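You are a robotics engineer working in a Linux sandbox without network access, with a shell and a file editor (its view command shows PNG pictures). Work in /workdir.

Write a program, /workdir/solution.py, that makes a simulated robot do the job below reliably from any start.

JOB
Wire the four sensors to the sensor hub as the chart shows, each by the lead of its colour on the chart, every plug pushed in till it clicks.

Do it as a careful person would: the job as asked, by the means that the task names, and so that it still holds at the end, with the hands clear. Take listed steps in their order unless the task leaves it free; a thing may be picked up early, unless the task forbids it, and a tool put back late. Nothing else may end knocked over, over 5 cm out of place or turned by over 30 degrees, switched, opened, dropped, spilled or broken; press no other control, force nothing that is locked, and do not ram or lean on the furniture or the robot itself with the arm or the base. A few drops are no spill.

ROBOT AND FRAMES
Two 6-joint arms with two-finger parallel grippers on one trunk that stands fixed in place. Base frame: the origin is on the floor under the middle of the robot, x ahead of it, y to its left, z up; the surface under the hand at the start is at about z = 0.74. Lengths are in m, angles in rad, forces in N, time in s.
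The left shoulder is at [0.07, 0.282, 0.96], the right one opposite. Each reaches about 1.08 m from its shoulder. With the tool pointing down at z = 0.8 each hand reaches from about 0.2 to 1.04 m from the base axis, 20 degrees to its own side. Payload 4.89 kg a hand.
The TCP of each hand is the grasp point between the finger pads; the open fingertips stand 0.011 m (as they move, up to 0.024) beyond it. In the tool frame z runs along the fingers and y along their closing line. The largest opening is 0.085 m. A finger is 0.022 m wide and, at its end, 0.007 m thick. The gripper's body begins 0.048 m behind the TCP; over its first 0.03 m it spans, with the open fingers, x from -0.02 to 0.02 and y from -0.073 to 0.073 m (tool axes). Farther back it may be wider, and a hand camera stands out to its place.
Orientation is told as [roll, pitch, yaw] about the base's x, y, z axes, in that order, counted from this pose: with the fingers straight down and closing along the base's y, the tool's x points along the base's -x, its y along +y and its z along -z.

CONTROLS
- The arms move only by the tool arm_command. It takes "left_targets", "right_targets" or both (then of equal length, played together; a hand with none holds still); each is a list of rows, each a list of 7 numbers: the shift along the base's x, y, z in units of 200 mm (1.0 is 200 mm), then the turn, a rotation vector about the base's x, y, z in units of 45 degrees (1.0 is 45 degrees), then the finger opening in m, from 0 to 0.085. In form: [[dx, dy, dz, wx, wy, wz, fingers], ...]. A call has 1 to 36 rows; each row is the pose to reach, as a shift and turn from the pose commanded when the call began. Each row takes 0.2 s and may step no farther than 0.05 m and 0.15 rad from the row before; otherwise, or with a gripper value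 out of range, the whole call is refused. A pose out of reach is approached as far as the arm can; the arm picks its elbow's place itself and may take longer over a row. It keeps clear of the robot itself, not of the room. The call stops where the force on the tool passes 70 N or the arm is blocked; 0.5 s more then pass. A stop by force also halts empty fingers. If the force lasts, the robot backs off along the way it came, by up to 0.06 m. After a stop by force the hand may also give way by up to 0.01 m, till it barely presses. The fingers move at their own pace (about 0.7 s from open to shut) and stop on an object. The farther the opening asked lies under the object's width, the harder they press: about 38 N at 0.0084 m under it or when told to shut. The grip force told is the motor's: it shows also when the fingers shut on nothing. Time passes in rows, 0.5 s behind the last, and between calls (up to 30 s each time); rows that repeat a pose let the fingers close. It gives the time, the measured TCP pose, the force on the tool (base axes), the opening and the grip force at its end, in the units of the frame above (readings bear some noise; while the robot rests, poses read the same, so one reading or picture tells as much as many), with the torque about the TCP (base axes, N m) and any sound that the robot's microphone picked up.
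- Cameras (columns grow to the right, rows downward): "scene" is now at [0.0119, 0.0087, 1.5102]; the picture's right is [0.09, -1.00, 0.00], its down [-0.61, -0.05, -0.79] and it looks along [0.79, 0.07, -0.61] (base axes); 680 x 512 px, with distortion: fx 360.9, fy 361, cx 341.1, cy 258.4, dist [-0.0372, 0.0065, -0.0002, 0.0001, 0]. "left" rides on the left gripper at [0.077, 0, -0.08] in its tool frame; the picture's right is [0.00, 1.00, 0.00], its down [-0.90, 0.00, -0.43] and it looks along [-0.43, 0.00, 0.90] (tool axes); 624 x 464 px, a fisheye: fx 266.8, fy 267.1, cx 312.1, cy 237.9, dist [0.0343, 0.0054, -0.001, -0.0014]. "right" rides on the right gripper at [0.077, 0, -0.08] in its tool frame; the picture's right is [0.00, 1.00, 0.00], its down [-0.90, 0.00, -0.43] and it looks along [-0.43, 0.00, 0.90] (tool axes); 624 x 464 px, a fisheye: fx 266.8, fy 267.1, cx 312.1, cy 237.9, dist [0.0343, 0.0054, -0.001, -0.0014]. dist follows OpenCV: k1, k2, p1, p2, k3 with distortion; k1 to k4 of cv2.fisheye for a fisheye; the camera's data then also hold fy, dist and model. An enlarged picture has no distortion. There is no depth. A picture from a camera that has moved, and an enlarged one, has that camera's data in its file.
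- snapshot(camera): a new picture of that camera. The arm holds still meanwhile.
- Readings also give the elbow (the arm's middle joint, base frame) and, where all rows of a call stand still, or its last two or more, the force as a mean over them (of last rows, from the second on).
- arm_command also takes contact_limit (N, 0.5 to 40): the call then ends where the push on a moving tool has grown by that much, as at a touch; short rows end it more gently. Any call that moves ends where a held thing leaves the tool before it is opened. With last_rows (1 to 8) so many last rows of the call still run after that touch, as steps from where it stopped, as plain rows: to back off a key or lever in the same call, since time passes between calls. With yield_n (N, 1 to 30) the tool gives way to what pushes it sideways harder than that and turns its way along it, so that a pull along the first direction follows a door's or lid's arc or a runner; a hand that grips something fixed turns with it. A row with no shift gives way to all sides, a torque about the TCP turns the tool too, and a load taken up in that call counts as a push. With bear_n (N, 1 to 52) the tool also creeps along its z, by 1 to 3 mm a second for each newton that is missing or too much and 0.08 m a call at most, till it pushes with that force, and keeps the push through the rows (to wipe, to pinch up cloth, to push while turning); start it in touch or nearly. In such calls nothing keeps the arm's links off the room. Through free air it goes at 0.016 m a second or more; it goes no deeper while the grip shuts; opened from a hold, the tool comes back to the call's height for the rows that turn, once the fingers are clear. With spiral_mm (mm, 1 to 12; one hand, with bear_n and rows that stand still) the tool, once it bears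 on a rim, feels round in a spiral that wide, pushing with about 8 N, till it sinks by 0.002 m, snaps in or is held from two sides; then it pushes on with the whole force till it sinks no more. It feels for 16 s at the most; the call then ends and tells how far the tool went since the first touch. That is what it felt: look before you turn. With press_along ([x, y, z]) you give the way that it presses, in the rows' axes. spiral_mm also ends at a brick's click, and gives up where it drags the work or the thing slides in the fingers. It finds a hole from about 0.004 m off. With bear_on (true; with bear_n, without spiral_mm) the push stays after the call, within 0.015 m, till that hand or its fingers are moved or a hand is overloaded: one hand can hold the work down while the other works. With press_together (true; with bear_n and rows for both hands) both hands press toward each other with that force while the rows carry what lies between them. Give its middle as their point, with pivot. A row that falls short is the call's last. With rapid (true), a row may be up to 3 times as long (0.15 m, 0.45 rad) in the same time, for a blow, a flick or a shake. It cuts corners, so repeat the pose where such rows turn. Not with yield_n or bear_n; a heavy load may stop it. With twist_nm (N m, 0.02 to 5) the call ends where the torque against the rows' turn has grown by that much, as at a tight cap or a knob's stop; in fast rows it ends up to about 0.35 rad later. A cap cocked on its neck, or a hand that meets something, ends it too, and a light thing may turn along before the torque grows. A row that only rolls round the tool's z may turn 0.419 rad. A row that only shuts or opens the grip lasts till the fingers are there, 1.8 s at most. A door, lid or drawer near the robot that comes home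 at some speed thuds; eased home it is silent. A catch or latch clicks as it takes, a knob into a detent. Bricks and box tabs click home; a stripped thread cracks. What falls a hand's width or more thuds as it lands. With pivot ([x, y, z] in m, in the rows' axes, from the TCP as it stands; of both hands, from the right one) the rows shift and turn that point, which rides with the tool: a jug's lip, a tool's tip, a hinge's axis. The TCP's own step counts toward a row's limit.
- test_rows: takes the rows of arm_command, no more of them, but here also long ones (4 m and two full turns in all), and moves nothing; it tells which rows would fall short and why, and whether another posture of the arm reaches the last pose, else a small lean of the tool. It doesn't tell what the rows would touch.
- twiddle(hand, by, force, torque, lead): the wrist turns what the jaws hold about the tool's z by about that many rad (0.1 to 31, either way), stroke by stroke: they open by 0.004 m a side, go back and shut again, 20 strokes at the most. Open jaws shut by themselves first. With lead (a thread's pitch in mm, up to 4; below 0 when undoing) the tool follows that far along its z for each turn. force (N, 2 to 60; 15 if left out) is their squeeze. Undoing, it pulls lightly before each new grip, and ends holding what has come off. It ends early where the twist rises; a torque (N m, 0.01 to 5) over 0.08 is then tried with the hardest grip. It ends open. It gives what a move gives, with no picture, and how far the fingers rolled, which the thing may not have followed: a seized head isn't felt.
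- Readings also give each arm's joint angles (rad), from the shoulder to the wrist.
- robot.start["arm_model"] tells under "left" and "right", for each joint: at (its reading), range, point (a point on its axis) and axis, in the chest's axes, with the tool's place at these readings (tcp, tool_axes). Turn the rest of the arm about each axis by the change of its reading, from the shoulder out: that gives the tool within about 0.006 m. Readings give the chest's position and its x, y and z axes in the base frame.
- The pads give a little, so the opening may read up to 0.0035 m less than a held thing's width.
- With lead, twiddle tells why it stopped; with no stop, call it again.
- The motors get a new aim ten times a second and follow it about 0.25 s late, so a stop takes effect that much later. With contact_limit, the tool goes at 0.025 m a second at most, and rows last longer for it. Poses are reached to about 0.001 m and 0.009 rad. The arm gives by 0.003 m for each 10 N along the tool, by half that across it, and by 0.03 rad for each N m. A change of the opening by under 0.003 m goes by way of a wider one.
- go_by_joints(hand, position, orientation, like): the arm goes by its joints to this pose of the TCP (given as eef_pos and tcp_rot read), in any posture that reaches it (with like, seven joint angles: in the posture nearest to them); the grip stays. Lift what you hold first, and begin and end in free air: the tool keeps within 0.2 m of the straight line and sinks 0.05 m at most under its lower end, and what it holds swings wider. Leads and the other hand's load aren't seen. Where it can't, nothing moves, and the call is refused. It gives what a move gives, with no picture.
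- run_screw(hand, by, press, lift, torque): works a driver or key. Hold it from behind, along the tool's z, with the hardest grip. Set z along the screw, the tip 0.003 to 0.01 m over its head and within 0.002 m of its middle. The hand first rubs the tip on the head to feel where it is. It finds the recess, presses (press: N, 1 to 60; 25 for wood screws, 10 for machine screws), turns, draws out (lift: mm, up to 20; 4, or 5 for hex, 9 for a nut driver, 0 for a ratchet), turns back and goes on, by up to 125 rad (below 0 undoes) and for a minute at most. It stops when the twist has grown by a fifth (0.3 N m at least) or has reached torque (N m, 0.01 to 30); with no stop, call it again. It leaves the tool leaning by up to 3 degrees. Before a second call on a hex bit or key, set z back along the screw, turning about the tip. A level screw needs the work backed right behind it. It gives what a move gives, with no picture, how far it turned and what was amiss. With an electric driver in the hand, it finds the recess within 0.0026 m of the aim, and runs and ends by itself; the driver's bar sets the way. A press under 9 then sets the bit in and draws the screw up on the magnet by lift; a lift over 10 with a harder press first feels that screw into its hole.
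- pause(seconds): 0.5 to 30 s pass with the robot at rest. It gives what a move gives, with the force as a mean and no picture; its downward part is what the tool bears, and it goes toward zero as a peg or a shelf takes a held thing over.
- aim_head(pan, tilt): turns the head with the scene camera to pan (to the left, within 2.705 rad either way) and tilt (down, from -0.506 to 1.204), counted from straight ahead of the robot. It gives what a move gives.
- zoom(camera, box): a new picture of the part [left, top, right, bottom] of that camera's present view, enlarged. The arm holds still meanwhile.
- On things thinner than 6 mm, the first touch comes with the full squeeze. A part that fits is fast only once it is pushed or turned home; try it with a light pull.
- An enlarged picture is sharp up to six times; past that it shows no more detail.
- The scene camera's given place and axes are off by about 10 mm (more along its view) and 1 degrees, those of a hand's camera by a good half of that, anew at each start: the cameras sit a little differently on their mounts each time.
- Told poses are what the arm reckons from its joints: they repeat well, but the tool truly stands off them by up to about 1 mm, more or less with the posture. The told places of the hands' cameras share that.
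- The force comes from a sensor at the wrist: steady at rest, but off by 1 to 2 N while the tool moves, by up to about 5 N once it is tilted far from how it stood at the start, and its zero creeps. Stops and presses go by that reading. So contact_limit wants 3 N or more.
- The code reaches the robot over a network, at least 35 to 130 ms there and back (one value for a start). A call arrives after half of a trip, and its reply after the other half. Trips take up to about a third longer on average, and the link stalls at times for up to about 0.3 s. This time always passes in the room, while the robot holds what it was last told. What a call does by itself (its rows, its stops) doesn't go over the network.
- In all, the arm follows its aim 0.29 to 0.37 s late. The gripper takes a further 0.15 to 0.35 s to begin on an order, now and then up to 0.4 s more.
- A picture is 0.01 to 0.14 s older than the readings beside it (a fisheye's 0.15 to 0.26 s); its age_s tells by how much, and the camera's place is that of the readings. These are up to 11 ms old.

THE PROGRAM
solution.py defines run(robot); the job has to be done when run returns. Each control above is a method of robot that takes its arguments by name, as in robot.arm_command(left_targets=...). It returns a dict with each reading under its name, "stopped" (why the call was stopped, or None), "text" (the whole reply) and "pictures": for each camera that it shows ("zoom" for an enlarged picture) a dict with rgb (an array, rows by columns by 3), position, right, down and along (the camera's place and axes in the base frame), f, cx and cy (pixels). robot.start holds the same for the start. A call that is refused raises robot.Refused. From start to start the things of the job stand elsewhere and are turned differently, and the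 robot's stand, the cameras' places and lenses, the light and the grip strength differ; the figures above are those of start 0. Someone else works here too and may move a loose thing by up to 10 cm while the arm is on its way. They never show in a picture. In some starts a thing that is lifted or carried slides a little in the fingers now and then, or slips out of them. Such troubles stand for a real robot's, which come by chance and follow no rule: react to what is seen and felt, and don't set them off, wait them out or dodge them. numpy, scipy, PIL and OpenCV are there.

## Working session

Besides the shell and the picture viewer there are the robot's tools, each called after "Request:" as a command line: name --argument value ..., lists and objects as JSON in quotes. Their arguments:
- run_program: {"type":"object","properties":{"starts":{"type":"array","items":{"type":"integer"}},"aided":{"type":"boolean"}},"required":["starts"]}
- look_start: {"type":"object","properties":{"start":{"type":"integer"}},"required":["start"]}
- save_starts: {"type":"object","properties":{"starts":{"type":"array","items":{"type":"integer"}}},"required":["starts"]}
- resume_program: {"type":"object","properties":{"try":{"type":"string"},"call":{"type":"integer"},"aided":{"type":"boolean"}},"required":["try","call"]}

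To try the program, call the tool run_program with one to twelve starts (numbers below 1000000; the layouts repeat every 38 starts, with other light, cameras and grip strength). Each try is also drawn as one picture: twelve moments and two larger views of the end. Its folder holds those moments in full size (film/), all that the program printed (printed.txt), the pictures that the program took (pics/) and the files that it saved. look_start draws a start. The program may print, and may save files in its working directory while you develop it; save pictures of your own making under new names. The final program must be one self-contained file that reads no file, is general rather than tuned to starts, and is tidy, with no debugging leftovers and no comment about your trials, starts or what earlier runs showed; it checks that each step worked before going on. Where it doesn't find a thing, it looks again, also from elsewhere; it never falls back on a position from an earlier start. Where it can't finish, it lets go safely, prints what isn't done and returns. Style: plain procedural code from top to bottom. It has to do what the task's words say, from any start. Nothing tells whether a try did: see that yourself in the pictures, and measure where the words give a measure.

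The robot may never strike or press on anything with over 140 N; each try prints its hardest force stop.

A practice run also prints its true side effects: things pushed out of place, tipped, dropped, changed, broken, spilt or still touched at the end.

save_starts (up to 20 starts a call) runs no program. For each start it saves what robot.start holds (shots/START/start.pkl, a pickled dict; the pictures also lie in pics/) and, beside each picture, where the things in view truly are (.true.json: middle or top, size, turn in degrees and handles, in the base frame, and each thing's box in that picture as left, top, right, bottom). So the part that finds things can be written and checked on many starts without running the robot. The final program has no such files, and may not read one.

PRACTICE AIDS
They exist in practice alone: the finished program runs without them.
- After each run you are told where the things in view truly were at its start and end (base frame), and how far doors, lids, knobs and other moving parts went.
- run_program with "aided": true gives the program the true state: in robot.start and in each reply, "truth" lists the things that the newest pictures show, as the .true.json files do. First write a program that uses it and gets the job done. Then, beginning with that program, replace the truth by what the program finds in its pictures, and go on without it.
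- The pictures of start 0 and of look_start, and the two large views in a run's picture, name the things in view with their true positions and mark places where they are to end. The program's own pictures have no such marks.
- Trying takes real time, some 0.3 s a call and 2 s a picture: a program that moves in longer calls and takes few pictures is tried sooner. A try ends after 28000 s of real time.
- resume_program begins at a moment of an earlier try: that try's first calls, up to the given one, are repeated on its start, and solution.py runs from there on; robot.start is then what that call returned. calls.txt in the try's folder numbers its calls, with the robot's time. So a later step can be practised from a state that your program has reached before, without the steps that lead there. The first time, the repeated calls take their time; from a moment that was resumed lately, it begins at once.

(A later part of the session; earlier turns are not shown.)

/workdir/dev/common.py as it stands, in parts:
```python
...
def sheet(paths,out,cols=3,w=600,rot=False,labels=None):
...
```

```bash
cd /workdir && awk '$1>500 && $1<760' runs/037_start3000/log.txt | grep -v -e ' under ' -e 'fit q' -e ' lane ' | cut -c1-200; echo; awk '$1>510' runs/037_start3005/log.txt | grep -v -e ' under ' -e 'fit q' -e ' lane ' | cut -c1-200; cat dev/sv.py
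```

```text
 500.5  close ('red [  29. -490.  -48.] h18 r1', 'PROPER c0.00 t0 w28 lean12 roll0 h18')
 508.0  take True short 3.3 tcp [  24.6 -491.2  -26.3] F [-0.2 -0.5  0.1] op 15.2
 509.4  INJECT drop at [  11.2 -494.9   37.7]
 516.7  plug_in False tcp [ -73.8 -195.9   80.3] F [ 0.1 -0.6 -0.5] op 0.0
 523.3 SURVEY 12 seated 4 | red [  38. -551.  -46.] h13 r0; red [  37. -482.  -46.] h22 r0; green [ 24. 569. -46.] h0 r0; green [ 37. 489. -46.] h7 r0
 523.3  choose ('red [  37. -482.  -46.] h22 r0', 'right', 'heat probe')
 529.1  close ('red [  35. -482.  -48.] h23 r0', 'PROPER c1.00 t0 w28 lean12 roll0 h23')
 536.9  take True short 2.7 tcp [  31.  -483.2  -27. ] F [ 0.  -0.9  0. ] op 15.6
 543.2   held [-0.1 -0.  21.1] lean 11.6 -> [-1.6 -1.3 20.3] lean 9.8
 543.2   ring [-0.  -0.1  0.2]
 547.3    heard snap
 547.3   push True {'search': False} tcp [ -22.9 -194.3   19.3] F [-20.5  -2.    3.9] op 15.2
 547.3  plug_in True tcp [ -22.9 -194.3   19.3] F [-20.5  -2.    3.9] op 15.2
 554.3 SURVEY 13 seated 5 | red [ -14. -486.  -46.] h-30 r0; green [ 24. 569. -46.] h0 r0; green [ 38. 489. -46.] h7 r0
 554.3  choose ('red [ -14. -486.  -46.] h-30 r0', 'right', 'hub 2')
 559.5  close ('red [ -16. -485.  -48.] h-30 r0', 'PROPER c0.00 t0 w28 lean12 roll0 h-30')
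 567.2  take True short 2.9 tcp [ -20.4 -482.4  -26.9] F [ 0.5 -0.6 -0.6] op 15.2
 572.6  INJECT drop at [-68.4 -42.1  80.2]
 574.1    heard thud
 578.3  plug_in False tcp [-75.3  53.6  79. ] F [ 0.7  0.1 -0.8] op 0.0
 585.6 SURVEY 14 seated 5 | red [-39. -71. -46.] h45 r0; green [ 23. 569. -46.] h0 r0; green [ 38. 489. -46.] h7 r0
 585.6  choose ('red [-39. -71. -46.] h45 r0', 'right', 'hub 2')
 591.7  close ('red [-42. -71. -47.] h41 r-6', 'move c4.92 t-125 w14 lean-0 roll0 h27')
 600.4  take True short 2.7 tcp [-152.2 -127.6  -28.7] F [ 0.3 -0.1  0.2] op 3.6
 602.9    heard pop
 607.3  laid at [-264.8  -97.5  -31.4]
 610.6 SURVEY 15 seated 4 | green [ 23. 568. -46.] h0 r0; green [ 37. 489. -46.] h7 r0
 619.0  choose None
 621.9   cable [-307. -265.  -52.] (array([-284., -263.,  -53.]), array([-233., -287.,  -53.]), 'move c1.45 t-277 w18 lean-0 roll0 h-5', 'off 56')
 628.5  take True short 2.8 tcp [-233.2 -287.   -28.6] F [-0.8 -0.2  0. ] op 3.6
 637.7  laid at [-119.7 -163.2  -27.5]
 637.7  carried False right
 641.0    heard thud
 641.0 SURVEY 16 seated 4 | green [ 23. 568. -46.] h0 r0; green [ 38. 489. -46.] h6 r0
 649.6  choose None
 652.5   cable [-306. -265.  -52.] (array([-289., -269.,  -53.]), array([-226., -278.,  -53.]), 'move c1.76 t-277 w18 lean-0 roll0 h-5', 'off 64')
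 659.1  take True short 2.5 tcp [-226.6 -277.9  -28.9] F [-0.4 -0.2 -0.4] op 3.2
 668.3  laid at [-119.7 -168.1  -27.5]
 668.3  carried False right
 671.8 SURVEY 17 seated 4 | green [ 23. 569. -46.] h0 r0; green [ 38. 489. -46.] h7 r0
 680.1  choose None
 683.2   cable [-302. -239.  -52.] (array([-282., -240.,  -53.]), array([-234., -261.,  -53.]), 'move c1.35 t-277 w18 lean-0 roll0 h-5', 'off 52')
 689.9  take True short 2.5 tcp [-233.1 -261.4  -28.9] F [-0.5 -0.5 -0.4] op 3.6
 698.8  laid at [-119.7 -157.3  -27.5]
 698.8  carried False right
 702.2    heard thud
 702.2 SURVEY 18 seated 4 | green [ 24. 569. -46.] h0 r0; green [ 38. 489. -46.] h7 r0
 724.5  choose None
 727.4   cable [-300. -232.  -52.] (array([-280., -230.,  -53.]), array([-229., -245.,  -53.]), 'move c1.38 t-277 w18 lean-0 roll0 h-15', 'off 53')
 734.2  take True short 2.5 tcp [-228.4 -244.6  -28.9] F [-0.6 -0.3  0.3] op 3.6
 743.4  laid at [-119.7 -153.2  -27.5]
 743.4  carried False right
 746.9    heard thud
 746.9 SURVEY 19 seated 4 | green [ 23. 569. -46.] h0 r0; green [ 38. 489. -46.] h7 r0
 755.3  choose None
 758.4   cable [-298. -224.  -52.] (array([-281., -222.,  -53.]), array([-230., -231.,  -53.]), 'move c1.35 t-277 w18 lean-0 roll0 h-20', 'off 52')

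 512.4 SURVEY 14 seated 4 | red [  23. -518.  -46.] h5 r0; red [  46. -463.  -46.] h-2 r0; green [ 23. 585. -46.] h10 r0; green [ 38. 490. -46.] h5 r0
 512.4  choose ('red [  46. -463.  -46.] h-2 r0', 'right', 'heat probe')
 517.9  close ('red [  43. -462.  -47.] h-2 r-0', 'PROPER c0.00 t0 w28 lean11 roll0 h-2')
 525.2  take True short 2.4 tcp [  39.4 -462.3  -26.1] F [0.1 0.1 0.1] op 15.6
 527.7  INJECT drop at [ -12.8 -372.4   81.7]
 528.9    heard thud
 533.5  plug_in False tcp [ -74.4 -194.    79.9] F [-0.3  0.4  0.4] op 0.0
 540.0 SURVEY 15 seated 4 | red [  23. -517.  -46.] h-7 r0; green [ 24. 585. -46.] h10 r0; green [ 38. 490. -46.] h5 r0
 540.0  choose ('red [  23. -517.  -46.] h-7 r0', 'right', 'heat probe')
 545.2  close ('red [  21. -516.  -46.] h-5 r-0', 'PROPER c0.00 t0 w28 lean11 roll0 h-5')
 552.4  take True short 2.3 tcp [  16.5 -516.3  -26.3] F [0.  0.3 0.4] op 15.6
 558.7   held [-0.6  0.  20.4] lean 11.7 -> [-1.6  1.1 19.2] lean 10.0
 558.7   ring [0.  0.4 0.3]
 562.5    heard snap
 562.5   push True {'search': False} tcp [ -23.  -194.6   19.8] F [-20.5  -2.9   5.5] op 15.6
 562.5  plug_in True tcp [ -23.  -194.6   19.8] F [-20.5  -2.9   5.5] op 15.6
 570.1 SURVEY 16 seated 5 | green [ 24. 585. -46.] h10 r0; green [ 38. 490. -46.] h5 r0
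 578.7  choose None
 581.9   cable [-216. -296.  -52.] (array([-214., -303.,  -52.]), array([-211., -303.,  -52.]), 'move c0.16 t-277 w18 lean-0 roll0 h125', 'off 3')
 591.8  take True short 1.8 tcp [-211.3 -302.3  -28.3] F [ 0.  -0.2  0.7] op 3.1
 599.9  laid at [-120.  -343.3  -26.2]
 599.9  carried False right
 605.7 SURVEY 17 seated 5 | green [ 24. 585. -46.] h10 r0; green [ 38. 490. -46.] h5 r0
 614.2  choose None
 617.6   cable [-217. -288.  -52.] (array([-218., -292.,  -52.]), array([-215., -292.,  -52.]), 'move c0.12 t-277 w18 lean-0 roll0 h120', 'off 3')
 627.3  take True short 1.5 tcp [-215.2 -291.4  -28.6] F [ 0.6 -0.1 -0.4] op 3.1
 636.4  laid at [-120.  -406.5  -26.2]
 636.4  carried False right
 643.3 SURVEY 18 seated 5 | red [  -3. -367.  -46.] h159 r0; green [ 24. 585. -46.] h10 r0; green [ 39. 490. -46.] h5 r0
 643.3  choose None
 648.2   cable [-226. -289.  -52.] (array([-227., -284.,  -52.]), array([-224., -281.,  -52.]), 'move c0.30 t-277 w18 lean-0 roll0 h100', 'off 4')
 657.3  take True short 1.9 tcp [-224.9 -281.1  -28.2] F [0.9 0.2 0.5] op 3.6
 666.1  laid at [-119.9 -144.1  -26.2]
 666.1  carried False right
 669.8 SURVEY 19 seated 5 | red [  10. -379.  -46.] h-53 r0; green [ 24. 585. -46.] h10 r0; green [ 38. 490. -46.] h5 r0
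 669.8  choose ('red [  10. -379.  -46.] h-53 r0', 'right', 'hub 2')
 675.8  close ('red [   1. -376.  -44.] h-53 r-4', 'move c4.39 t6 w28 lean0 roll17 h-53')
 683.7  take True short 1.8 tcp [  -0.1 -385.5  -23.3] F [-1.  -0.2  0. ] op 15.1
 690.0  laid at [ -81.2 -408.5  -24.9]
 692.8 SURVEY 20 seated 5 | red [ -74. -399.  -46.] h-65 r0; green [ 23. 585. -46.] h10 r0; green [ 38. 490. -46.] h5 r0
 692.8  choose ('red [ -74. -399.  -46.] h-65 r0', 'right', 'hub 2')
 697.9  close ('red [ -75. -398.  -47.] h-66 r1', 'PROPER c0.00 t0 w28 lean12 roll0 h-66')
 706.3  take True short 2.2 tcp [ -76.9 -393.8  -26.1] F [0.4 0.1 1.1] op 15.6
 713.4   held [ 0.2 -0.  21. ] lean 11.3 -> [-1.7  1.1 19.6] lean 10.6
 713.4   ring [0.  0.3 0.2]
 717.2    heard snap
 717.2   push True {'search': False} tcp [-23.1  54.7  20. ] F [-22.4  -6.5   5.7] op 15.6
 717.2  plug_in True tcp [-23.1  54.7  20. ] F [-22.4  -6.5   5.7] op 15.6
 725.4 SURVEY 21 seated 6 | green [ 39. 490. -46.] h5 r0; green [ 24. 585. -46.] h10 r0
 725.4  choose ('green [ 39. 490. -46.] h5 r0', 'left', 'mark sensor')
 731.0  close ('green [ 38. 487. -47.] h3 r1', 'PROPER c0.21 t0 w28 lean13 roll0 h3')
 738.4  take True short 1.8 tcp [ 33.4 486.3 -26.3] F [0.4 0.8 0. ] op 15.1
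 744.5   held [ 0.3  0.  21.3] lean 11.7 -> [-1.8 -0.9 20.2] lean 10.1
 744.5   ring [-0.   0.1  0. ]
 748.3    heard snap
 748.3   push True {'search': False} tcp [-22.8 195.   20.3] F [-19.3   1.6   3.7] op 15.1
 748.3  plug_in True tcp [-22.8 195.   20.3] F [-19.3   1.6   3.7] op 15.1
 755.0 SURVEY 22 seated 7 | green [ -9. 536. -46.] h50 r0
 755.0  choose ('green [ -9. 536. -46.] h50 r0', 'left', 'hub 5')
 760.1  close ('green [ -9. 534. -47.] h51 r1', 'PROPER c0.24 t0 w28 lean13 roll0 h51')
 768.2  take True short 1.8 tcp [-13.2 530.  -26.4] F [-0.2  1.1 -0.5] op 15.6
 776.9   held [-0.2 -0.  21.4] lean 11.9 -> [-2.6 -0.6 20.2] lean 11.2
 776.9   ring [-0.   0.3  0.1]
 780.7    heard snap
 780.7   push True {'search': False} tcp [-24.5 -54.3  19.9] F [-21.8   4.4   3.4] op 15.6
 780.7  plug_in True tcp [-24.5 -54.3  19.9] F [-21.8   4.4   3.4] op 15.6
 787.9 SURVEY 23 seated 8 | 
import sys; sys.path.insert(0,'/workdir/dev')
from common import *
# usage: sv.py run start[:a-b] ...
fs=[];lab=[]
for a in sys.argv[2:]:
    k,_,r=a.partition(':'); f=sorted(glob.glob('/workdir/runs/%03d_start%s/sv*.jpg'%(int(sys.argv[1]),k)))
    idx=range(len(f))
    if r: idx=[i-1 for p in r.split(',') for i in range(int(p.split('-')[0]),int(p.split('-')[-1])+1) if i<=len(f)]
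    fs+=[f[i] for i in idx]; lab+=['%s:%d'%(k,i+1) for i in idx]
sheet(fs,'/workdir/v/a.png',3,660,labels=lab)
```

```bash
cd /workdir && python dev/sv.py 37 3000:13-16,22,23 3005:15-23
```

```text
(no output)
```

View /workdir/v/a.png

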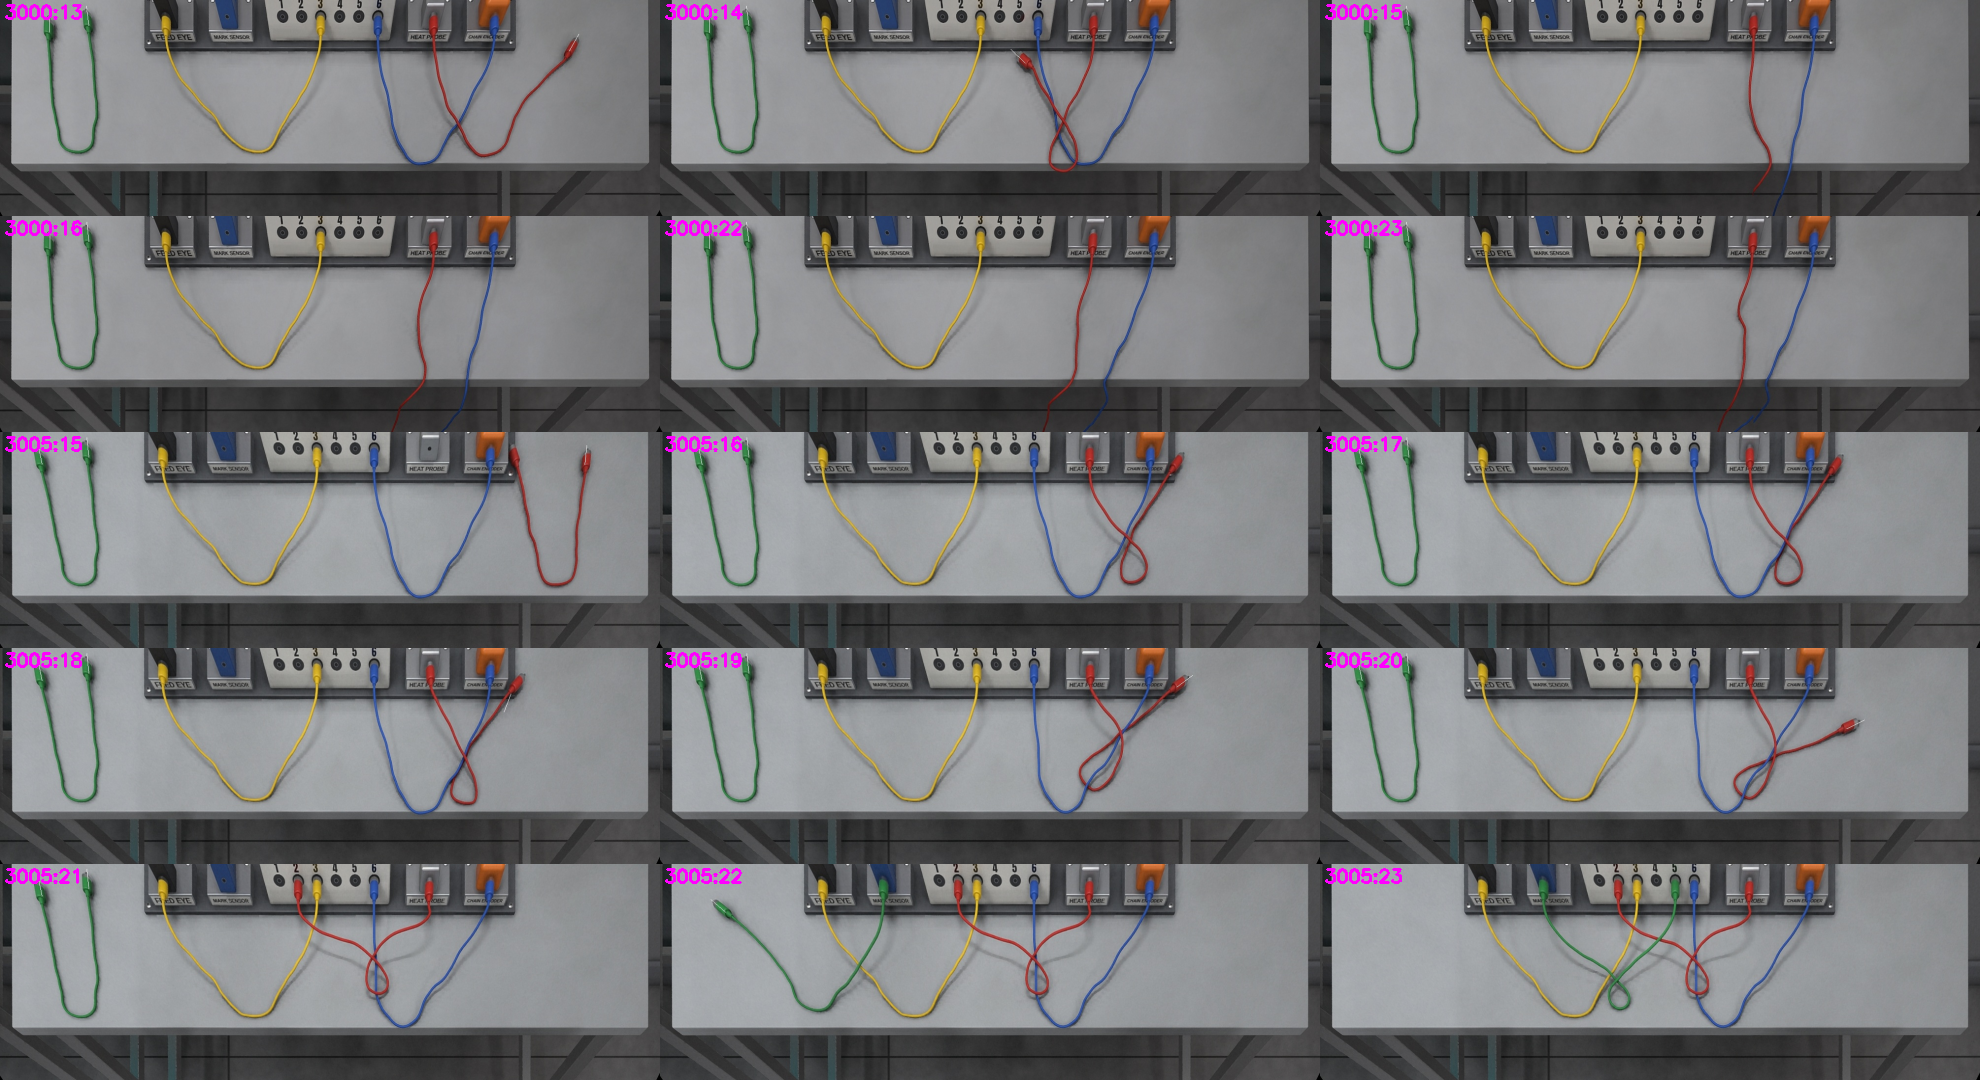

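```bash
cd /workdir && awk '$1>565 && $1<715' runs/037_start3007/log.txt | grep -v -e ' under ' -e ' lane ' | cut -c1-220; ls runs/037_start3007/ | tr '\n' ' '; awk '$1>640 && $1<792' runs/037_start3003/log.txt | grep -v -e ' under ' -e ' lane ' -e 'fit q' | cut -c1-200
```

```text
 569.3  take True short 2.6 tcp [  -9.8 -510.4  -25.6] F [0.2 0.1 0.8] op 15.7
 577.3  INJECT drop at [-70.1  53.2  65.9]
 583.0  plug_in False tcp [-61.9  52.9  21.9] F [ 0.5 -0.2  0.5] op 0.0
 590.4 SURVEY 14 seated 5 | red [-50.  51. -46.] h107 r0; green [ 24. 538. -46.] h-7 r0; green [ 41. 475. -46.] h-2 r0
 590.4  choose ('red [-50.  51. -46.] h107 r0', 'left', 'hub 2')
 596.6    fit q0.26 [0.3 0.2 0.4]
 596.6  close ('red [-67.  49. -46.] h63 r-3', 'PROPER c1.49 t0 w22 lean9 roll-9 h52')
 606.5  take True short 1.7 tcp [-71.3  47.8 -24.4] F [ 0.6  0.9 -1. ] op 15.7
 612.0    fit q0.52 [ 5.4 -0.6  7.8]
 612.0   held [-0.   0.  21.6] lean 9.4 -> [-6.6 -0.6 14.8] lean -0.0
 612.0   ring [-0.   0.3  0.2]
 616.2   push False {'search': False} tcp [-25.3  55.   11.9] F [-20.2   3.7   4.9] op 15.1
 619.2    fit q0.79 [ 5.7 -0.2  2.9]
 619.2   held [-6.6 -0.6 14.8] lean -0.0 -> [-12.5  -0.8  12.5] lean 29.0
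 619.2   ring [-0.   0.2 -0.2]
 640.7    STOP stopped in row 7 (left hand): it sank and bears again, or is held from two sides; the commanded pose is now the measured one
 640.7   push False {'search': True} tcp [-29.1  55.8  11.8] F [-0.7  1.8 -1.8] op 15.1
 643.8    fit q0.76 [-0.4  0.2  0.5]
 643.8   held [-12.5  -0.8  12.5] lean 29.0 -> [-12.5  -0.6  11.9] lean 29.9
 643.8   ring [ 0.  -0.1 -0.1]
 648.0   push False {'search': False} tcp [-32.6  55.4   4. ] F [-20.7   5.4   0.2] op 15.1
 651.0    fit q0.79 [-0.7  0.  -0.2]
 651.0   held [-12.5  -0.6  11.9] lean 29.9 -> [-11.7  -0.5  11.7] lean 30.3
 651.0   ring [-0.   0.3 -0.2]
 666.2    STOP stopped in row 7 (left hand): it sank and bears again, or is held from two sides; the commanded pose is now the measured one
 666.2   push False {'search': True} tcp [-29.   55.8  10.7] F [ 0.2  1.4 -2.4] op 15.1
 667.7  plug_in False tcp [-43.4  55.7  10.5] F [ 2.   1.9 -2.8] op 15.1
 676.8  laid at [-84.2  99.4 -26.2]
 680.5 SURVEY 15 seated 5 | red [-72.  97. -46.] h85 r0; green [ 24. 538. -46.] h-5 r0; green [ 41. 475. -46.] h-2 r0
 680.5  choose ('red [-72.  97. -46.] h85 r0', 'left', 'hub 2')
 686.4    fit q0.48 [-0.2  0.1  0.6]
 686.4  close ('red [-80.  97. -45.] h64 r-3', 'PROPER c0.00 t0 w28 lean8 roll0 h64')
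 695.2  take True short 1.9 tcp [-81.5  94.7 -26.8] F [ 0.1  1.  -0.4] op 15.9
 701.2    fit q0.91 [ 3.1 -0.5  2.6]
 701.2   held [-0.  -0.  18.8] lean 11.2 -> [-3.6 -0.4 16.9] lean 22.1
 701.2   ring [-0.   0.1  0.1]
 705.4    heard snap
 705.4   push True {'search': False} tcp [-24.4  55.1  14.9] F [-19.2   4.5   0.5] op 15.9
 705.4  plug_in True tcp [-24.4  55.1  14.9] F [-19.2   4.5   0.5] op 15.9
 713.3 SURVEY 16 seated 6 | green [ 24. 538. -46.] h-5 r0; green [ 41. 475. -46.] h-2 r0
 713.3  choose ('green [ 41. 475. -46.] h-2 r0', 'left', 'mark sensor')
calls.txt cl01.jpg cl02.jpg cl03.jpg cl04.jpg cl05.jpg cl06.jpg cl07.jpg cl08.jpg cl09.jpg cl10.jpg cl11.jpg cl12.jpg cl13.jpg cl14.jpg cl15.jpg cl16.jpg cl17.jpg film film.png hd07_1.jpg hd08_2.jpg hd09_3.jpg hd11_4.jpg hd12_5.jpg hd14_6.jpg hd14_7.jpg hd14_8.jpg hd14_9.jpg hd15_10.jpg hd16_11.jpg hd17_12.jpg job01.pkl job02.pkl job03.pkl job04.pkl job05.pkl job06.pkl job07.pkl job08.pkl job09.pkl job10.pkl job11.pkl job12.pkl job13.pkl job14.pkl job15.pkl job16.pkl job17.pkl job18.pkl log.txt pics printed.txt solution.py sv01.jpg sv02.jpg sv03.jpg sv04.jpg sv05.jpg sv06.jpg sv07.jpg sv08.jpg sv09.jpg sv10.jpg sv11.jpg sv12.jpg sv13.jpg sv14.jpg sv15.jpg sv16.jpg sv17.jpg sv18.jpg  647.3  take True short 1.9 tcp [ 20.1 556.4 -26.5] F [-0.6  0.6 -0.6] op 15.4
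 648.9  INJECT drop at [  0.9 551.6  59.1]
 650.3    heard thud
 657.1  plug_in False tcp [-75.  194.   81.1] F [-0.7  0.4 -0.1] op 0.0
 663.7 SURVEY 17 seated 6 | green [ 21. 555. -46.] h13 r0
 663.7  choose ('green [ 21. 555. -46.] h13 r0', 'left', 'mark sensor')
 669.8  close ('green [ 21. 553. -48.] h11 r2', 'PROPER c1.52 t0 w28 lean14 roll-0 h11')
 678.5  take True short 1.9 tcp [ 15.4 551.2 -26.5] F [-0.5  0.3  0.2] op 15.7
 685.2   held [-0.2  0.  22.2] lean 11.4 -> [-2.4 -0.7 20.9] lean 9.9
 685.2   ring [-0.   0.4 -0.2]
 689.2    heard snap
 689.2   push True {'search': False} tcp [-23.5 194.6  20.3] F [-13.1   1.1   2.3] op 15.4
 689.2  plug_in True tcp [-23.5 194.6  20.3] F [-13.1   1.1   2.3] op 15.4
 696.8 SURVEY 18 seated 7 | 
 713.1  choose None
 716.1   cable [-217.  317.  -52.] (array([-230.,  307.,  -52.]), array([-221.,  307.,  -52.]), 'move c0.31 t-277 w18 lean-0 roll0 h-10', 'off 9')
 723.3  take True short 1.3 tcp [-221.1  306.3  -28.9] F [-0.3  0.8 -0.1] op 3.5
 731.9  laid at [-119.9  364.9  -26.3]
 731.9  carried False left
 734.7 SURVEY 19 seated 7 | green [ -1. 393. -46.] h20 r0
 734.7  choose ('green [ -1. 393. -46.] h20 r0', 'left', 'hub 5')
 740.3  close ('green [ -2. 392. -48.] h19 r1', 'move c3.45 t-45 w14 lean-0 roll0 h16')
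 747.8  take True short 1.9 tcp [-44.7 377.9 -28.3] F [0.1 0.1 0. ] op 3.2
 754.7  laid at [-122.9  386.5  -30.2]
 757.4 SURVEY 20 seated 7 | green [-102.  418.  -46.] h70 r0
 757.4  choose ('green [-102.  418.  -46.] h70 r0', 'left', 'hub 5')
 762.6  close ('green [-104.  417.  -48.] h71 r2', 'PROPER c0.62 t0 w28 lean14 roll0 h71')
 771.7  take True short 2.3 tcp [-105.4  411.3  -26.2] F [-0.6 -0.2 -0.5] op 15.7
 779.2   held [-0.4  0.  22.8] lean 11.6 -> [-2.5 -0.7 21.7] lean 10.9
 779.2   ring [-0.   0.2 -0.9]
 783.2    heard snap
 783.2   push True {'search': False} tcp [-24.  -54.3  20. ] F [-20.2   3.3   3.4] op 15.7
 783.2  plug_in True tcp [-24.  -54.3  20. ] F [-20.2   3.3   3.4] op 15.7
 791.2 SURVEY 21 seated 8 | 
```

```bash
cd /workdir && python - <<'E'
import sys; sys.path.insert(0,'/workdir/dev')
from common import *
d='/workdir/runs/037_start3007/'
sheet([d+f for f in ['sv14.jpg','cl14.jpg','hd14_6.jpg','hd14_7.jpg','sv15.jpg','cl15.jpg','hd15_10.jpg','hd16_11.jpg']],'/workdir/v/a.png',4,480)
E
```

```text
(no output)
```

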